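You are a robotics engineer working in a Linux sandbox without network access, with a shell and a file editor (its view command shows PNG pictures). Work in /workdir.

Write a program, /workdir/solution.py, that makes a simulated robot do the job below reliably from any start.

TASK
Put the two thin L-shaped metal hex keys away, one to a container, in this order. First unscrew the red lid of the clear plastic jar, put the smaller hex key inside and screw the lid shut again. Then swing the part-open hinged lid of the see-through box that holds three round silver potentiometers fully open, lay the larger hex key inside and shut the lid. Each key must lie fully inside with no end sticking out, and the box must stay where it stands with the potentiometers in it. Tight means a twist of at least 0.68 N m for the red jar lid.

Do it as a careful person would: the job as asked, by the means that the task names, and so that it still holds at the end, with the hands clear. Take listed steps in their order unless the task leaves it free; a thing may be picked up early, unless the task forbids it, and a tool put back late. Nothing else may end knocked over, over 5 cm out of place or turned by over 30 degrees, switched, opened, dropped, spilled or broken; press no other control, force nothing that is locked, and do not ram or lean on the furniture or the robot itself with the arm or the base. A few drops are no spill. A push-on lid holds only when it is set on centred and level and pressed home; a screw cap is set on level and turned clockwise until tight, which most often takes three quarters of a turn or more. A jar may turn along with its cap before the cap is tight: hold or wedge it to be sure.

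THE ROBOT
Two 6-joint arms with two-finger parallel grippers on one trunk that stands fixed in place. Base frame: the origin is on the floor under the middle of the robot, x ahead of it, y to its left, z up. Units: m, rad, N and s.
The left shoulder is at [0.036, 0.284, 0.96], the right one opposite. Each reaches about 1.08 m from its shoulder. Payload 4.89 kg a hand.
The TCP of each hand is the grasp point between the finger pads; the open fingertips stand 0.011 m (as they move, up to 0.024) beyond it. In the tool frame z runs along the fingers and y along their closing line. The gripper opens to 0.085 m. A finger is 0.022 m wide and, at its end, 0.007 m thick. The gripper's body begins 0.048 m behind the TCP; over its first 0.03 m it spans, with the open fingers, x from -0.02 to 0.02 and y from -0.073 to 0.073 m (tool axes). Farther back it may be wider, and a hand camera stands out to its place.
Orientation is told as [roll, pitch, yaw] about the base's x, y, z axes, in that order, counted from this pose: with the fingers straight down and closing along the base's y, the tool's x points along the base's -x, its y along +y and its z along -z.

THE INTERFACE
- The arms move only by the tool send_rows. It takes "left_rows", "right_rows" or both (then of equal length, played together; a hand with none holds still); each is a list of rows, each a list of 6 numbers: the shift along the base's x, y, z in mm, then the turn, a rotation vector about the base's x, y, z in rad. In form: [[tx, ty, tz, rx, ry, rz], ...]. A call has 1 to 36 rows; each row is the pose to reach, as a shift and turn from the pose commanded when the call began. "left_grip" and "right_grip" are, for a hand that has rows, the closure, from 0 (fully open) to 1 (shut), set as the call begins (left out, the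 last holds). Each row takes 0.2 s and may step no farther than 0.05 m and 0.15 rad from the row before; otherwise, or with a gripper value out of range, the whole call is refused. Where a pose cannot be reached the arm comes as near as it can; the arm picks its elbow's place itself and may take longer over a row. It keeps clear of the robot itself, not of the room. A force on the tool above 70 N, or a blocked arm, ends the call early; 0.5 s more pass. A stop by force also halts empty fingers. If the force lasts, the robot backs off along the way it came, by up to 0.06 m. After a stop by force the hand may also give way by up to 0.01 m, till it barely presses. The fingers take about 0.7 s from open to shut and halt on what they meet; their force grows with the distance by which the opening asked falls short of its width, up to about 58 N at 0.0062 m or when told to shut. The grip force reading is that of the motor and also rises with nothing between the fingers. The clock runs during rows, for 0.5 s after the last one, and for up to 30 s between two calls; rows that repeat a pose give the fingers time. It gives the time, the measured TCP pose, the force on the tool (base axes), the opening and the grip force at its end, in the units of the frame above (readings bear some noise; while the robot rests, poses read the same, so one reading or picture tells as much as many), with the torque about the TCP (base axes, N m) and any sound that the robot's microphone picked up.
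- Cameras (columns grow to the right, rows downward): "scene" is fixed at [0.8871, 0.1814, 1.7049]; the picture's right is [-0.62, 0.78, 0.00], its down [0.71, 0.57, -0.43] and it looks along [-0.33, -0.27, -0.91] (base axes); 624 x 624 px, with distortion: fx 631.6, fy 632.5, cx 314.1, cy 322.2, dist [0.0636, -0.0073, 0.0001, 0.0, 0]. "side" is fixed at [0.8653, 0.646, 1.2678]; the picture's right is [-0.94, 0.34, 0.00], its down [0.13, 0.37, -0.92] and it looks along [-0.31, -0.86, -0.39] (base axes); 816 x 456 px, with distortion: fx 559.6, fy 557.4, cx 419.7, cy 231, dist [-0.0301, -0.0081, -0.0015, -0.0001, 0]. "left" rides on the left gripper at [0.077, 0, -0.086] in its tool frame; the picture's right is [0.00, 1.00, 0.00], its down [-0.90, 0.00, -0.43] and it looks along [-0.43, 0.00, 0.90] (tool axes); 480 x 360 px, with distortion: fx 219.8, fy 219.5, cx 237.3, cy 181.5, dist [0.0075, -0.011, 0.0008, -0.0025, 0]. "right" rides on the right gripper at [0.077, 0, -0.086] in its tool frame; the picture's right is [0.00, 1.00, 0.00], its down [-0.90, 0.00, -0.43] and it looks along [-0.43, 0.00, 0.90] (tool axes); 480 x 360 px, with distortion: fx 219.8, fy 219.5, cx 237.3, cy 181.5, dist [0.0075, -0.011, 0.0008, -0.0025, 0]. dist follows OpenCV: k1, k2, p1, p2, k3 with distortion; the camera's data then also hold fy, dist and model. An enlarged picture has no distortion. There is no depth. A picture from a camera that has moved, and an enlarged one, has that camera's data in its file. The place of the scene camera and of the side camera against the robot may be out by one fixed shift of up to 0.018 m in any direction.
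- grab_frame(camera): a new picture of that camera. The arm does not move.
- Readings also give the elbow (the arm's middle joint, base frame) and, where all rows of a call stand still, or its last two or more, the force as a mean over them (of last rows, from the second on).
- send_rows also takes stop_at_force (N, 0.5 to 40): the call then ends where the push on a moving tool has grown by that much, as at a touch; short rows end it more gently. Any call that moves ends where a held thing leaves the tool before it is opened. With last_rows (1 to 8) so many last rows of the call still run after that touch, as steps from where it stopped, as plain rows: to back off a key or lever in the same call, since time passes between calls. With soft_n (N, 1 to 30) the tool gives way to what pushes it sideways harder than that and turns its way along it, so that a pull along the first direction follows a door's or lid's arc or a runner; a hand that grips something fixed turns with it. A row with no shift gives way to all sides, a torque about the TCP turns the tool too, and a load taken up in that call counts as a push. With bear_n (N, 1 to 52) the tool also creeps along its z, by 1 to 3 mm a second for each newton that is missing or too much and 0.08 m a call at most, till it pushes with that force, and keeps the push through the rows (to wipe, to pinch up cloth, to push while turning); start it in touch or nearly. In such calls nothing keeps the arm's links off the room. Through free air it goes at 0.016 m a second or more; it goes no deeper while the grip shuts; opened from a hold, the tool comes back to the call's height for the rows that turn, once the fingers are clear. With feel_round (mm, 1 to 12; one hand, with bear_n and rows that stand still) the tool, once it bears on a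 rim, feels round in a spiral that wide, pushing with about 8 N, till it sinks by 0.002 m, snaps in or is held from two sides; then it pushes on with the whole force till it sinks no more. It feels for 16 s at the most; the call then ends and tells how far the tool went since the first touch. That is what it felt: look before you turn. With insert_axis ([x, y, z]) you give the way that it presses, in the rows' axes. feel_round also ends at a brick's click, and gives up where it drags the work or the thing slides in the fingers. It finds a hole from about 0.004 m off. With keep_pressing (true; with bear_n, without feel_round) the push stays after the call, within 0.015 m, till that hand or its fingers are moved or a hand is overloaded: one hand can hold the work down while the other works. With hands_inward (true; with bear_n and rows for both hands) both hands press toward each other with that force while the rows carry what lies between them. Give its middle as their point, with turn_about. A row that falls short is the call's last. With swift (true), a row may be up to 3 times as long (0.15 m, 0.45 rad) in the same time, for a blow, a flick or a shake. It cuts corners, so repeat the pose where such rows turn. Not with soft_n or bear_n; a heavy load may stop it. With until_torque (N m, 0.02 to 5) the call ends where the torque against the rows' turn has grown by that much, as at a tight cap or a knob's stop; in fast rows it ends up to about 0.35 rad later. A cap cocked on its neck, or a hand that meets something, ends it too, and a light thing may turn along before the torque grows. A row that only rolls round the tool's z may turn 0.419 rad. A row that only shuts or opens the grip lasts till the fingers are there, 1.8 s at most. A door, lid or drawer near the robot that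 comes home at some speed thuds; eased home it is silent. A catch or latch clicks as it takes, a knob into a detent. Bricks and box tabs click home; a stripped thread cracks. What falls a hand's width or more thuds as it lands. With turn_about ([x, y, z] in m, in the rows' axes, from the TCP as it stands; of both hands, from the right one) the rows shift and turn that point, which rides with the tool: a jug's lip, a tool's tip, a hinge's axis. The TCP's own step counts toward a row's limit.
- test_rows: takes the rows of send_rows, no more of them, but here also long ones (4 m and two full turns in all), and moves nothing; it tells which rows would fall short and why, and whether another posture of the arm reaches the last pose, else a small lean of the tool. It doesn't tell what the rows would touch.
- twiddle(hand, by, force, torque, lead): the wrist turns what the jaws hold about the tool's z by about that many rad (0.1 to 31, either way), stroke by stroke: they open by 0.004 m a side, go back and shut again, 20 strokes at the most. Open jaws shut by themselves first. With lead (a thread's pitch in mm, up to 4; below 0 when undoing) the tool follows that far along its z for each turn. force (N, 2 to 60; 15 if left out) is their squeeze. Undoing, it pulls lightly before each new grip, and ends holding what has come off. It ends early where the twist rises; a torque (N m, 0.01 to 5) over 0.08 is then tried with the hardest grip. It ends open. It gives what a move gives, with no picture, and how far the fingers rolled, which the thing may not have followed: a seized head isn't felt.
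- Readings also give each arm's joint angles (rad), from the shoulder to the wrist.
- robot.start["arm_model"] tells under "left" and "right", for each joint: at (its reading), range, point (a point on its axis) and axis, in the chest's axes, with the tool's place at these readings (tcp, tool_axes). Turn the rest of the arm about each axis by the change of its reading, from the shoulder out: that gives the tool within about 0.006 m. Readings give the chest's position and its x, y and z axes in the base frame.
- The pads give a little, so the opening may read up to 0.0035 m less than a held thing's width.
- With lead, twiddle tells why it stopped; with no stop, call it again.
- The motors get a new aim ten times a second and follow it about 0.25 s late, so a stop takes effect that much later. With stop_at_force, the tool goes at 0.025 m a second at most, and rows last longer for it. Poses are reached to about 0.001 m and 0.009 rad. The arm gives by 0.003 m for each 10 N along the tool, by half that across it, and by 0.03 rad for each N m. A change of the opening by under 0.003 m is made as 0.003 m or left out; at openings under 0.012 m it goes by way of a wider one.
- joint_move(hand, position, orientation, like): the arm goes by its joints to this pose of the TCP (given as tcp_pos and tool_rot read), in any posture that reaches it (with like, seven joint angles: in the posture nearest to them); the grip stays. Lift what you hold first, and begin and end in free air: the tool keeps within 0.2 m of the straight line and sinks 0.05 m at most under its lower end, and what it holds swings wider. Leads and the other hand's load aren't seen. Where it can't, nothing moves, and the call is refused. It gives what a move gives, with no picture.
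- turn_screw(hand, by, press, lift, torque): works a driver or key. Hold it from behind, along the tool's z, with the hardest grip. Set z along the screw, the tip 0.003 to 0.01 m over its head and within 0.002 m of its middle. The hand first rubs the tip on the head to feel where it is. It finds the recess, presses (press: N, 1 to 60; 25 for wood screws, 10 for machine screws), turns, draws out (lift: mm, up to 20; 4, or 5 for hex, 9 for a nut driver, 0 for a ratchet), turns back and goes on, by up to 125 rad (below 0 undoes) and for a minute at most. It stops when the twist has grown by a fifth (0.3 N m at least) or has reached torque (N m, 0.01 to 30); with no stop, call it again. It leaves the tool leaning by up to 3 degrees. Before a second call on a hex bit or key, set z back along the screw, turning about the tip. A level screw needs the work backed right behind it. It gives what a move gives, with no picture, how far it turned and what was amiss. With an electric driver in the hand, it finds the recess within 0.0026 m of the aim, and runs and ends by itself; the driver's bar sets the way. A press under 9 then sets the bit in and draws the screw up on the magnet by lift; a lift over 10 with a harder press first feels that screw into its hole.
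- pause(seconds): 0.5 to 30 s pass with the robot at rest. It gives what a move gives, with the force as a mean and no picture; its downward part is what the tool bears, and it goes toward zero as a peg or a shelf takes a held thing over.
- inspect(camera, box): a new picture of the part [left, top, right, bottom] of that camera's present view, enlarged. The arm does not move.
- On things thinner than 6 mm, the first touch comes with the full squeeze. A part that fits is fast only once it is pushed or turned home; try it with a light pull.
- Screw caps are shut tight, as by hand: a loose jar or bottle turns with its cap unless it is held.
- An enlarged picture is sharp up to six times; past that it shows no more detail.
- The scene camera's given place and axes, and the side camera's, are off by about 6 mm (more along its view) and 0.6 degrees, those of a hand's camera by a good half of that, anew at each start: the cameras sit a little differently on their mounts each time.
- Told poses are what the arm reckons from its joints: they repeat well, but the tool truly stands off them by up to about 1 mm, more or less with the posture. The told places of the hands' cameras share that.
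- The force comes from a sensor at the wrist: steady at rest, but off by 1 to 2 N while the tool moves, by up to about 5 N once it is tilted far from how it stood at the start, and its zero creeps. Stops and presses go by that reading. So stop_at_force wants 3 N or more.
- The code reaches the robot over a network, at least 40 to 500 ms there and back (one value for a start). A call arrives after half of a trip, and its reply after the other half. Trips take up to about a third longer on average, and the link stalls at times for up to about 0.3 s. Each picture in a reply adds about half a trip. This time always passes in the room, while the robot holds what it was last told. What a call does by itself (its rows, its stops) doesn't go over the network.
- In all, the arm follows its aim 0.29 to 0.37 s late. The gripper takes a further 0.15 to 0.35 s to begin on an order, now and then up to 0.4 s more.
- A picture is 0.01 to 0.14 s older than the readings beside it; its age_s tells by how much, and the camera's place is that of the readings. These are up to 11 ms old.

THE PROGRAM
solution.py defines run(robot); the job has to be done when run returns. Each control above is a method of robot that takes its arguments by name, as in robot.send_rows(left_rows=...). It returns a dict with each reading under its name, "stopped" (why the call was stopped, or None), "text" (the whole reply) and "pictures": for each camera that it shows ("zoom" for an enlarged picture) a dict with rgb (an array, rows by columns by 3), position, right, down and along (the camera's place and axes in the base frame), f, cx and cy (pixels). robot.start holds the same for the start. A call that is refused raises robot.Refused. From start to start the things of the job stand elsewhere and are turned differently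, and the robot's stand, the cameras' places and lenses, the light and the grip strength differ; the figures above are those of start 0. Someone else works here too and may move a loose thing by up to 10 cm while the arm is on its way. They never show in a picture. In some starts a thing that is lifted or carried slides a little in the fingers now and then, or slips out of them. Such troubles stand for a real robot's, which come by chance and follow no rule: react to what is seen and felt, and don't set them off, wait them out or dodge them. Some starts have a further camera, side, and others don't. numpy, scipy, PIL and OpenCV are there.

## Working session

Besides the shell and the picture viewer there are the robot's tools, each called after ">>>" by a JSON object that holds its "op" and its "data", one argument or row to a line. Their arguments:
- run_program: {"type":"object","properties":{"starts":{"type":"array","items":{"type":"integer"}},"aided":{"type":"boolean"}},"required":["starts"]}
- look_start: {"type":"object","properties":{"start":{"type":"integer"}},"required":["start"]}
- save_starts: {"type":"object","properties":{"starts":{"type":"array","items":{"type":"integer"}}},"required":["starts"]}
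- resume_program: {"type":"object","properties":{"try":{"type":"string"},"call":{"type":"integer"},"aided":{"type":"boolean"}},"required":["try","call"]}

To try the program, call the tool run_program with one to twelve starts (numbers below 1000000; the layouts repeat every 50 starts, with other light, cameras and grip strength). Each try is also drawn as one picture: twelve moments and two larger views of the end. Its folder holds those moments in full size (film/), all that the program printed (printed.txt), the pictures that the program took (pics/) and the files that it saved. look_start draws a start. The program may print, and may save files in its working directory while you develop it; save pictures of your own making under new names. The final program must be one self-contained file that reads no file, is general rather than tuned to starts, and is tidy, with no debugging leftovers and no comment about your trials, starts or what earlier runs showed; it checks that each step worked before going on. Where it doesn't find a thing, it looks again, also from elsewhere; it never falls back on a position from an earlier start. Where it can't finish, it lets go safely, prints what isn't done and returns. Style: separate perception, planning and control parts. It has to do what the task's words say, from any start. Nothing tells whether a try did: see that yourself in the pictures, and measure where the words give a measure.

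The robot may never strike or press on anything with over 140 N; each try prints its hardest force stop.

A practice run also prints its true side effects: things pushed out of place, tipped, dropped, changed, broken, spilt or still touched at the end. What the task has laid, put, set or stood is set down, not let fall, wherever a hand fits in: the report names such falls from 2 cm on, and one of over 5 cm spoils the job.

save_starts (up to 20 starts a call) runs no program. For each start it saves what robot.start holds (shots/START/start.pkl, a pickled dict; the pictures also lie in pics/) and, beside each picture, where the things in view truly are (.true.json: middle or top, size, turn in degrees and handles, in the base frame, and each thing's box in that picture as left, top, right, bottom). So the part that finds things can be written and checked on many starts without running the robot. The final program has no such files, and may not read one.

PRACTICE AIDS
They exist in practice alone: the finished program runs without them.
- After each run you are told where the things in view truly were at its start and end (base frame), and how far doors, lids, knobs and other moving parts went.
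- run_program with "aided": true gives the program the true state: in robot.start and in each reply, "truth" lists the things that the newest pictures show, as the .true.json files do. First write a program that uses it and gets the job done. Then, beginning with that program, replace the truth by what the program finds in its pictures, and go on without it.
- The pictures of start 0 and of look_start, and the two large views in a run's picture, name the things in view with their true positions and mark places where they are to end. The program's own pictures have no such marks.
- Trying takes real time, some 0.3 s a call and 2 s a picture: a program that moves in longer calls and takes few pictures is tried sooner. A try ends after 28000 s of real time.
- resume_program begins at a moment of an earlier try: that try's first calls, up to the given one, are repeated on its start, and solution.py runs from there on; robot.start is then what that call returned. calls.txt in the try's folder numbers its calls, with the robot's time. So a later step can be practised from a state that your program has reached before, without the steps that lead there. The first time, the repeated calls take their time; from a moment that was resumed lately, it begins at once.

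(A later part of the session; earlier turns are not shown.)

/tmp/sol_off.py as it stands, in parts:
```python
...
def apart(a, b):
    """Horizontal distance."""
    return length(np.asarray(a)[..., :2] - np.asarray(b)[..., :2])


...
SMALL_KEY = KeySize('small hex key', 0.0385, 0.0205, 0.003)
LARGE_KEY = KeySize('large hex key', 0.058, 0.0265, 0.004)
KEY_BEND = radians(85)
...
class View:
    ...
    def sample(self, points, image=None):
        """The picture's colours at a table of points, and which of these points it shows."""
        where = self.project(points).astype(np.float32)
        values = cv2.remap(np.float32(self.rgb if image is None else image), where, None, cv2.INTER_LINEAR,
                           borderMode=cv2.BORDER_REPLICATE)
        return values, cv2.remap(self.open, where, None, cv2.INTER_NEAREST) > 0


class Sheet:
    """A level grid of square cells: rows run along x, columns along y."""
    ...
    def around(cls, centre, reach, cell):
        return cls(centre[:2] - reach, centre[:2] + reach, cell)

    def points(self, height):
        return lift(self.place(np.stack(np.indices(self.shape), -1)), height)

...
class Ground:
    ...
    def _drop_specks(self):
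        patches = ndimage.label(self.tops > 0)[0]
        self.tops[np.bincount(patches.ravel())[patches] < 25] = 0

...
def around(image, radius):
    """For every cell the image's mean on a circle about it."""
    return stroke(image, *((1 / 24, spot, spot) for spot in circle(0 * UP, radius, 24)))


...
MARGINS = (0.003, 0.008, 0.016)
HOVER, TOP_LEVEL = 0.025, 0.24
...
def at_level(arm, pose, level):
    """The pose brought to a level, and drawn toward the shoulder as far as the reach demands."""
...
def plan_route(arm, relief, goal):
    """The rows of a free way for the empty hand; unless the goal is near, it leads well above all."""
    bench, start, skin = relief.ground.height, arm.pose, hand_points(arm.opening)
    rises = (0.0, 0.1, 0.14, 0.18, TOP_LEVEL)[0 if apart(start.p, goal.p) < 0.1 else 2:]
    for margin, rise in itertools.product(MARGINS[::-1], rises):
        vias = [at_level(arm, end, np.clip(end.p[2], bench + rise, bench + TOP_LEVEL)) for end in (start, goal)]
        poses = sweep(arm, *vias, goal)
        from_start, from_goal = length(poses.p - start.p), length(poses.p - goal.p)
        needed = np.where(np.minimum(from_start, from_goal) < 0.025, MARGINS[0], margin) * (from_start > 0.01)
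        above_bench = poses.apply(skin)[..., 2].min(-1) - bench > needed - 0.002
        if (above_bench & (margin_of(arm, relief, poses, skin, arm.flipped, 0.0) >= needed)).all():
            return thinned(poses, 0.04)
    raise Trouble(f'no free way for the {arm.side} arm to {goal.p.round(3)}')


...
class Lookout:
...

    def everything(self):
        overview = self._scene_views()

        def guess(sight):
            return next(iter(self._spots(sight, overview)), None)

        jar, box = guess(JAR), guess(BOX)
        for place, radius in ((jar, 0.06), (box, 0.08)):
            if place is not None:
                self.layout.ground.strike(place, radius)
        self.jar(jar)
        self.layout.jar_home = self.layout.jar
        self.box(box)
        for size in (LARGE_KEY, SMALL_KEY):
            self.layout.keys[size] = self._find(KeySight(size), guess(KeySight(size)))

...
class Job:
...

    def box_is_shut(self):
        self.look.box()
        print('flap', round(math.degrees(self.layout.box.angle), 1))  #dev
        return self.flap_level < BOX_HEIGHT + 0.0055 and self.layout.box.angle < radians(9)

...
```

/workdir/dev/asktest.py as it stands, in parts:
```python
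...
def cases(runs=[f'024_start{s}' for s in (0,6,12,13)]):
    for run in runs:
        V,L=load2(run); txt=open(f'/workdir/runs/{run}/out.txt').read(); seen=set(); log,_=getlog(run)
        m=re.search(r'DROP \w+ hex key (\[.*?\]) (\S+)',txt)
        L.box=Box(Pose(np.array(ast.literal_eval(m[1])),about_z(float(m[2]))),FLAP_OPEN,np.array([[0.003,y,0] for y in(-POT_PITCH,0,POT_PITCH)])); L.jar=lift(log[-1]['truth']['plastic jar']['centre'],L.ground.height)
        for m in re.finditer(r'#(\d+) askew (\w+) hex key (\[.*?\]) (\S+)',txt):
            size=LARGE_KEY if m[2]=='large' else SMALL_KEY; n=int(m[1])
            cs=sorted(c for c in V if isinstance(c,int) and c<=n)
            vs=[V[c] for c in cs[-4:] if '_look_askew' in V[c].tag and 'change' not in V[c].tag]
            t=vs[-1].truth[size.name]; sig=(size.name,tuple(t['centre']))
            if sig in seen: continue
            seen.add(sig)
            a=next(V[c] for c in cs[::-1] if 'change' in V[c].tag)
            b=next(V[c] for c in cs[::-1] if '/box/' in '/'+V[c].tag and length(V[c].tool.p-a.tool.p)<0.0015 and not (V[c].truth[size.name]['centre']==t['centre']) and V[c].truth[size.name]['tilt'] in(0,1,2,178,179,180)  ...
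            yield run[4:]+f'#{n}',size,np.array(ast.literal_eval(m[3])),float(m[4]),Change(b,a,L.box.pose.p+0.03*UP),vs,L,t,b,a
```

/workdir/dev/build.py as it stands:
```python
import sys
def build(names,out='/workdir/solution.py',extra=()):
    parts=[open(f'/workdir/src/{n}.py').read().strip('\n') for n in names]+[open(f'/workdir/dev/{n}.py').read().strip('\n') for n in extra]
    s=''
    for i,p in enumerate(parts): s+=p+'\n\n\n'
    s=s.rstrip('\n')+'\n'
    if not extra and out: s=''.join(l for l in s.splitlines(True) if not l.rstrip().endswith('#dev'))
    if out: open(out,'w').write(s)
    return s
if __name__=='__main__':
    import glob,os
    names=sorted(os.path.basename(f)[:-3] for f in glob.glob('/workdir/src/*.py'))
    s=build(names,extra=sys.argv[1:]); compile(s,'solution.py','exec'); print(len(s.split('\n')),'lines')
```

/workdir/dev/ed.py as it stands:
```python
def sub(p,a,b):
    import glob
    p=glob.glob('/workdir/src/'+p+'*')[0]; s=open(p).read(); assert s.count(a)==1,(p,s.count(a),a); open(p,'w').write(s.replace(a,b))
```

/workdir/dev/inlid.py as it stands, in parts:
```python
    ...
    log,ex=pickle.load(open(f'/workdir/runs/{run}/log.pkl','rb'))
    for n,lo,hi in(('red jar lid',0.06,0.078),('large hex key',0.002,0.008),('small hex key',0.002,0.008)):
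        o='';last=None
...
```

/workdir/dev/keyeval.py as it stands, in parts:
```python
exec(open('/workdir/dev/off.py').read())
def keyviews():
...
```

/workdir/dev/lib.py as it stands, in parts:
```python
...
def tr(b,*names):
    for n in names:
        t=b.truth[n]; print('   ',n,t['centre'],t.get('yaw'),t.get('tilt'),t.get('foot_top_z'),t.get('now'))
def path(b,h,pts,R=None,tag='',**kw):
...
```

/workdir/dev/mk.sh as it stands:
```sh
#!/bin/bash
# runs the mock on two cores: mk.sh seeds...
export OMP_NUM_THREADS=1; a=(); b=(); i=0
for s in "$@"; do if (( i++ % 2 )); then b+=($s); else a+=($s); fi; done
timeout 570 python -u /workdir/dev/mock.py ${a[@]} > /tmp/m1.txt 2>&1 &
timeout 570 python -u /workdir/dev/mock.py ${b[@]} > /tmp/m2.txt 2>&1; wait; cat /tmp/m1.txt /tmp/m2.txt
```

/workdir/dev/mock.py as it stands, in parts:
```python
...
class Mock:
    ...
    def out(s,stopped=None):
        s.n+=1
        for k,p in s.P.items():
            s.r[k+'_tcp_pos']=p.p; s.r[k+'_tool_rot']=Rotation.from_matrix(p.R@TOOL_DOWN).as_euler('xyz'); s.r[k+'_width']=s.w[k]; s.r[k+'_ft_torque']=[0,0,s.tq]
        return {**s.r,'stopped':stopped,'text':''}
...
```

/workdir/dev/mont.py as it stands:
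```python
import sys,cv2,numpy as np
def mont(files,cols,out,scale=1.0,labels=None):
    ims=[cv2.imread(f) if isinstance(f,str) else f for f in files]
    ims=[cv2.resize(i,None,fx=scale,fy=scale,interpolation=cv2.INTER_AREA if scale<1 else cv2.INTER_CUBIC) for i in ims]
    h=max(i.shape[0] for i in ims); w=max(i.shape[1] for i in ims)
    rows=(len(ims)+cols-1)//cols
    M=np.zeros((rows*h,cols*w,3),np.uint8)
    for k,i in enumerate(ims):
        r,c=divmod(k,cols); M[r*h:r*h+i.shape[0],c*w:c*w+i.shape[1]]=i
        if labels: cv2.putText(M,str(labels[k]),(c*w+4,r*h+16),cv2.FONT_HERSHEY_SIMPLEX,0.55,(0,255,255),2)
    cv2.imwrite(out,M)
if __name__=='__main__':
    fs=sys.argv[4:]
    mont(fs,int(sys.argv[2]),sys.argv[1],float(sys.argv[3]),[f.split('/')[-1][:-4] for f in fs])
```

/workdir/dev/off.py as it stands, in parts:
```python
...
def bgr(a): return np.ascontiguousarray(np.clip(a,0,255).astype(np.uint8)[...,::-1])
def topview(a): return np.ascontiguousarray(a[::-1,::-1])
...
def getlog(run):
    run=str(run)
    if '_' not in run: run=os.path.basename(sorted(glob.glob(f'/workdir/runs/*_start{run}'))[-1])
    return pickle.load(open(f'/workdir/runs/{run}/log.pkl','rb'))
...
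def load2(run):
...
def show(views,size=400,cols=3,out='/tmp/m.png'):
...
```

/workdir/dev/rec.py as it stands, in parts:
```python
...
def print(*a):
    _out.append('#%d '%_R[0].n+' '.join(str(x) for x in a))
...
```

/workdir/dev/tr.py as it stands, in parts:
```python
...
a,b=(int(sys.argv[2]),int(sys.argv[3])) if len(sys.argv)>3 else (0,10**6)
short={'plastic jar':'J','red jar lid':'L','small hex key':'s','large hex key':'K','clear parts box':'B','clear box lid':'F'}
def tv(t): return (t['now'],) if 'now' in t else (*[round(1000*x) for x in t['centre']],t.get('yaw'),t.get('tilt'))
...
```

```bash
cd /workdir && python - <<'E'
exec(open('dev/ed.py').read())
sub('22','''        patches = ndimage.label(self.tops > 0)[0]
        self.tops[np.bincount(patches.ravel())[patches] < 25] = 0''','''        """Drops what is too small to be a thing, and what has no foot, as bare bench shows under all of it."""
        patches = ndimage.label(self.tops > 0)[0]
        sizes, feet = (np.bincount(patches.ravel(), weights)[patches] for weights in (None, ~self.bare.ravel()))
        self.tops[(sizes < 25) | (feet < 0.1 * sizes)] = 0''')
sub('31','''    rises = (0.0, 0.1, 0.14, 0.18, TOP_LEVEL)[0 if apart(start.p, goal.p) < 0.1 else 2:]
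    for margin, rise in itertools.product(MARGINS[::-1], rises):
        vias = [at_level(arm, end, np.clip(end.p[2], bench + rise, bench + TOP_LEVEL)) for end in (start, goal)]''','''    rises = (0.0, 0.1, 0.14, 0.18, TOP_LEVEL)[0 if apart(start.p, goal.p) < 0.1 else 2:]
    for margin, rise in [*itertools.product(MARGINS[::-1], rises), (MARGINS[0], TOP_LEVEL + 0.08)]:
        vias = [at_level(arm, end, max(bench + rise, min(end.p[2], bench + TOP_LEVEL))) for end in (start, goal)]''')
E
cat > dev/endcheck.py <<'E'
# end state per try, from the logged truth and readings
exec(open('/workdir/dev/off.py').read())
ims=[]
for f in sorted(glob.glob(f'/workdir/runs/{sys.argv[1]}_*/log.pkl')):
    run=f.split('/')[3]; log,ex=getlog(run); T=log[-1]['truth']
    tt=[e for e in log if 'tighten' in e['tag']]
    if not tt: print(run,'-'); continue
    side='right'; z=[e['state'][side+'_ft_torque'][2] for e in tt]
    l,j=T['red jar lid'],T['plastic jar']
    print(run[4:],'lid-jar',(1000*(np.array(l['centre'])-j['centre'])).round(),'tilt',l['tilt'],'twist %.2f'%(z[-1]-z[1]),'key tilt',T['large hex key']['tilt'],T['large hex key']['foot_top_z'])
    V,L=load2(run); v=[v for v in V.values() if 'box_is_shut' in v.tag]
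    if v:
        v=v[-1]; c=np.array(T['clear parts box']['centre']); col,_=v.sample(Sheet.around(c,0.07,0.0004).points(0.875))
        im=bgr(topview(col)); cv2.putText(im,run[9:],(5,25),0,0.8,(255,0,0),2); ims.append(im)
show(ims,size=300,cols=4)
E
python dev/endcheck.py 027
```

```text
start55 lid-jar [ 0.  0. 38.] tilt 0 twist 1.01 key tilt 0 [0.875, 0.879]
start65 lid-jar [ 0.  0. 38.] tilt 0 twist 1.01 key tilt 25 [0.856, 0.892]
start66 lid-jar [ 0.  0. 38.] tilt 0 twist 1.06 key tilt 27 [0.856, 0.893]
start67 lid-jar [ 0.  0. 38.] tilt 0 twist 1.01 key tilt 27 [0.856, 0.893]
start70 lid-jar [ 0.  0. 38.] tilt 0 twist 1.01 key tilt 0 [0.875, 0.879]
start71 lid-jar [ 0.  0. 38.] tilt 0 twist 1.06 key tilt 27 [0.856, 0.893]
start73 lid-jar [ 0.  0. 38.] tilt 0 twist 1.01 key tilt 2 [0.874, 0.88]
start74 lid-jar [ 0.  0. 38.] tilt 0 twist 1.01 key tilt 25 [0.856, 0.892]
start75 lid-jar [ 0.  0. 38.] tilt 0 twist 1.02 key tilt 25 [0.856, 0.892]
start76 lid-jar [ 0.  0. 38.] tilt 0 twist 1.06 key tilt 0 [0.864, 0.868]
start78 lid-jar [ 0.  0. 38.] tilt 0 twist 1.05 key tilt 90 [0.838, 0.911]
027_start79 -
```

View /tmp/m.png

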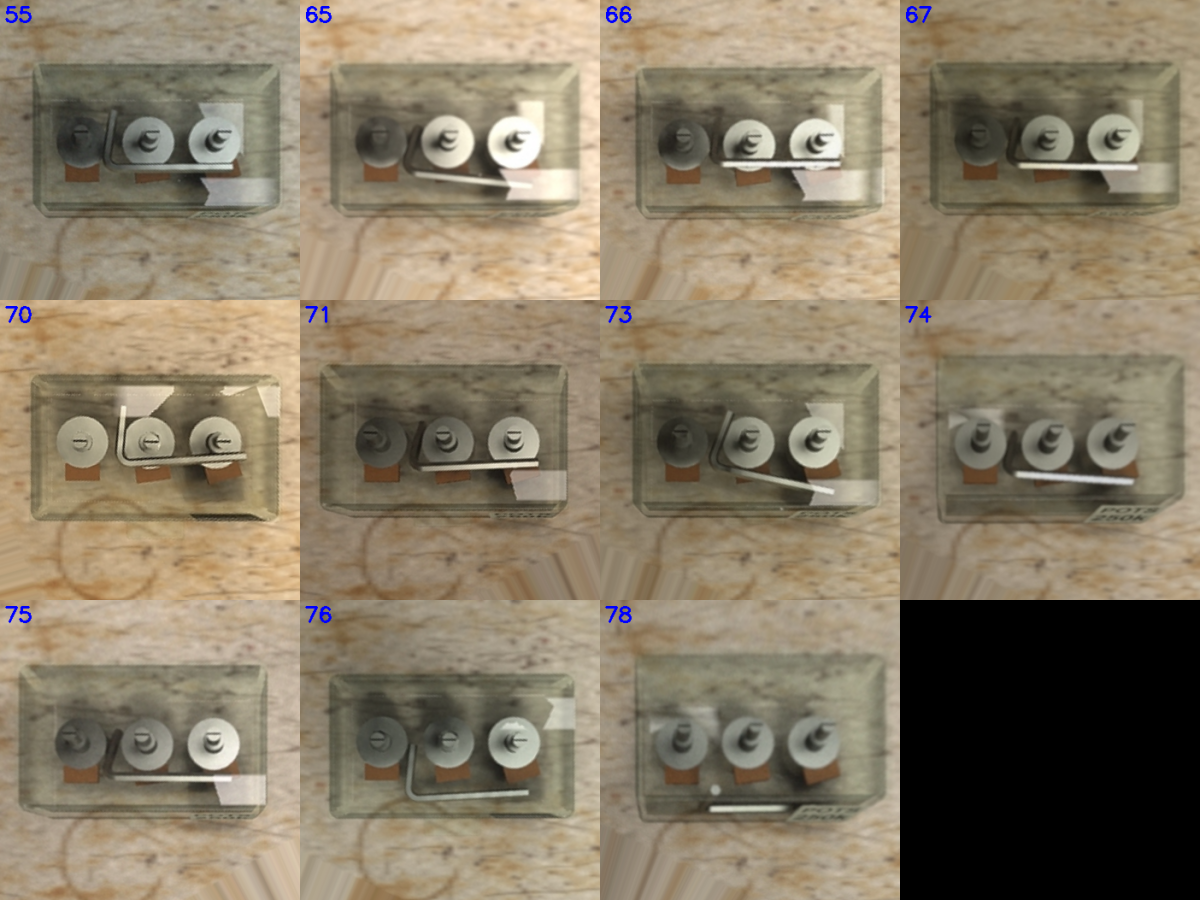

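```bash
cd /workdir && python - <<'E'
exec(open('dev/off.py').read())
for s in (66,71,75):
    log,ex=getlog(f'027_start{s}'); prev=None; o=''
    for e in log:
        l=e['truth'].get('red jar lid')
        if not l: continue
        v=(l['centre'][2],l['foot_top_z'][1],l['yaw'])
        if v!=prev and any(w in e['tag'] for w in('screw','tighten','seat','everything','survey')) or prev is None: o+=f" #{e['call']}{e['tag'].split('/')[2][:4] if e['tag'].count('/')>1 else ''}{v}"
        prev=v
    print(s,o.replace(', ',','))
E
```

```text
66  #0(0.94,0.949,-90.0) #63unsc(0.941,0.95,-90.0) #64unsc(0.942,0.951,6.0) #68unsc(0.943,0.952,102.0) #72unsc(0.944,0.953,-162.0) #73unsc(0.944,0.953,-163.0) #75unsc(0.943,0.953,-162.0) #76unsc(0.944,0.953,-66.0) #77unsc(0.957,0.966,-66.0) #153seat(0.955,0.965,-66.0) #154seat(0.944,0.953,-66.0) #158scre(0.942,0.952,-162.0) #159scre(0.943,0.952,-162.0) #161scre(0.942,0.952,-162.0) #162scre(0.941,0.951,102.0) #166scre(0.941,0.95,39.0) #167tigh(0.941,0.95,38.0) #170tigh(0.941,0.95,37.0) #171tigh(0.941,0.95,35.0) #172tigh(0.941,0.95,33.0) #173tigh(0.941,0.95,31.0) #174tigh(0.941,0.95,29.0)
71  #0(0.94,0.949,-90.0) #60unsc(0.942,0.951,6.0) #64unsc(0.943,0.952,101.0) #68unsc(0.944,0.953,-163.0) #71unsc(0.944,0.953,-162.0) #72unsc(0.944,0.953,-67.0) #73unsc(0.958,0.967,-67.0) #147seat(0.944,0.953,-66.0) #151scre(0.942,0.952,-162.0) #155scre(0.941,0.951,102.0) #158scre(0.941,0.95,102.0) #159scre(0.941,0.95,40.0) #160tigh(0.941,0.95,39.0) #163tigh(0.941,0.95,38.0) #164tigh(0.941,0.95,36.0) #165tigh(0.941,0.95,34.0) #166tigh(0.941,0.95,32.0) #167tigh(0.941,0.95,31.0)
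75  #0(0.94,0.949,-90.0) #61unsc(0.941,0.95,-90.0) #62unsc(0.942,0.951,6.0) #66unsc(0.943,0.952,101.0) #70unsc(0.944,0.953,-163.0) #74unsc(0.944,0.953,-67.0) #75unsc(0.957,0.967,-67.0) #150seat(0.944,0.953,-67.0) #154scre(0.942,0.952,-162.0) #157scre(0.942,0.951,-162.0) #158scre(0.941,0.95,102.0) #161scre(0.941,0.951,102.0) #162scre(0.941,0.95,39.0) #163tigh(0.941,0.95,38.0) #166tigh(0.941,0.95,37.0) #167tigh(0.941,0.95,35.0) #168tigh(0.941,0.95,33.0) #169tigh(0.941,0.95,31.0) #170tigh(0.941,0.95,30.0)
```

View /workdir/runs/027_start66/film.png

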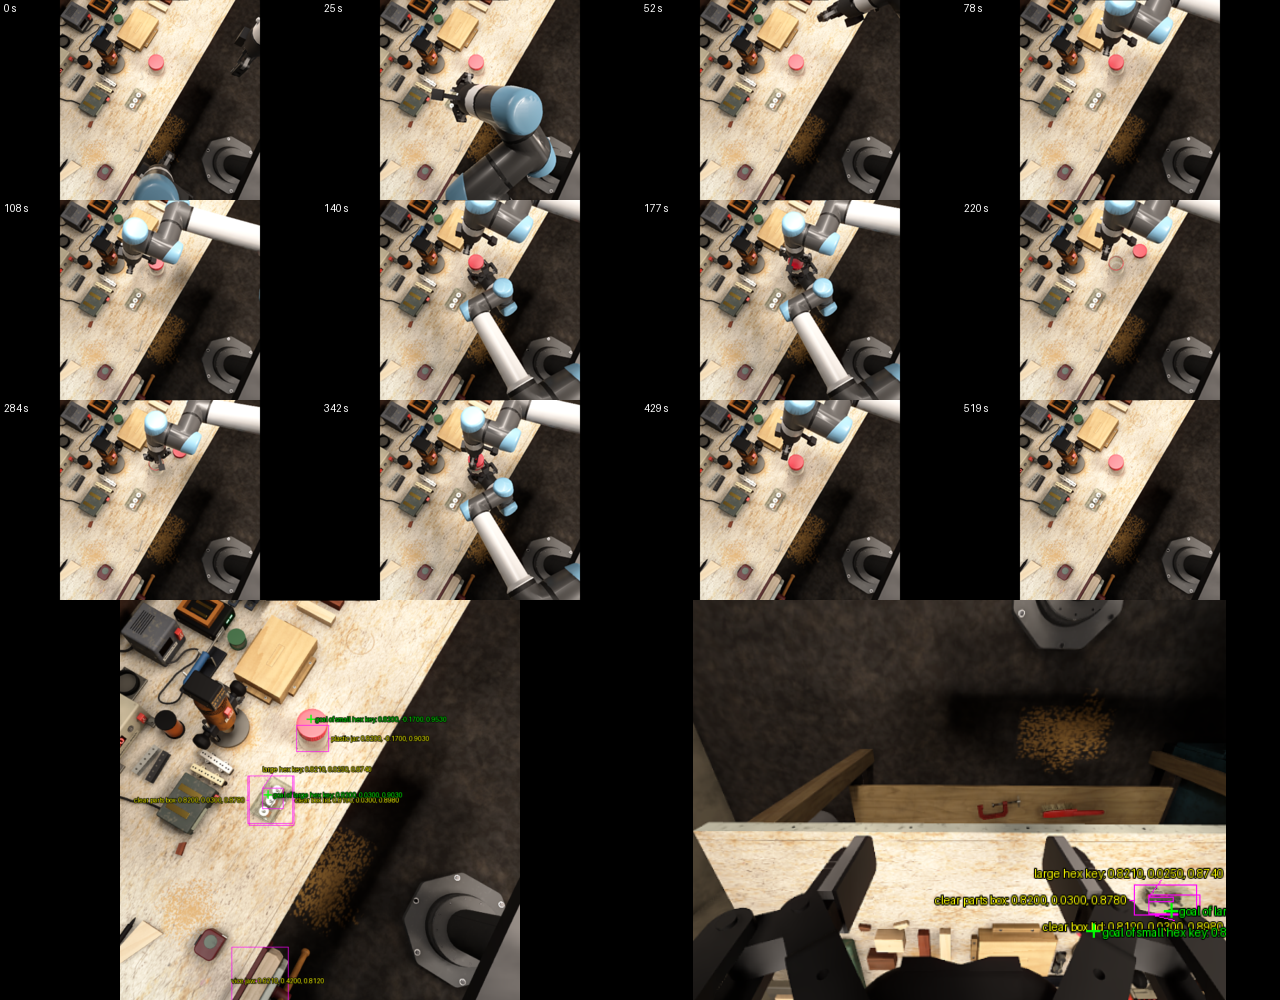

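```bash
cd /workdir && dev/mk.sh 29 10 5 33 && python dev/build.py rec
```

```text
29 172 calls 38 pics 1534 rows 9s 2   
5 189 calls 41 pics 1840 rows 10s 2   
10 170 calls 38 pics 1549 rows 9s 2  ['UNREACH 87 [ 0.911 -0.246  0.942]', 'UNREACH 87 [ 0.911 -0.241  0.953]', 'UNREACH 87 [ 0.911 -0.236  0.964]', 'UNREACH 87 [ 0.911 -0.23   0.975]', 'UNREACH 87 [ 0.909 -0.225  0.984]'] 
33 167 calls 38 pics 1487 rows 9s 2   
2494 lines
```

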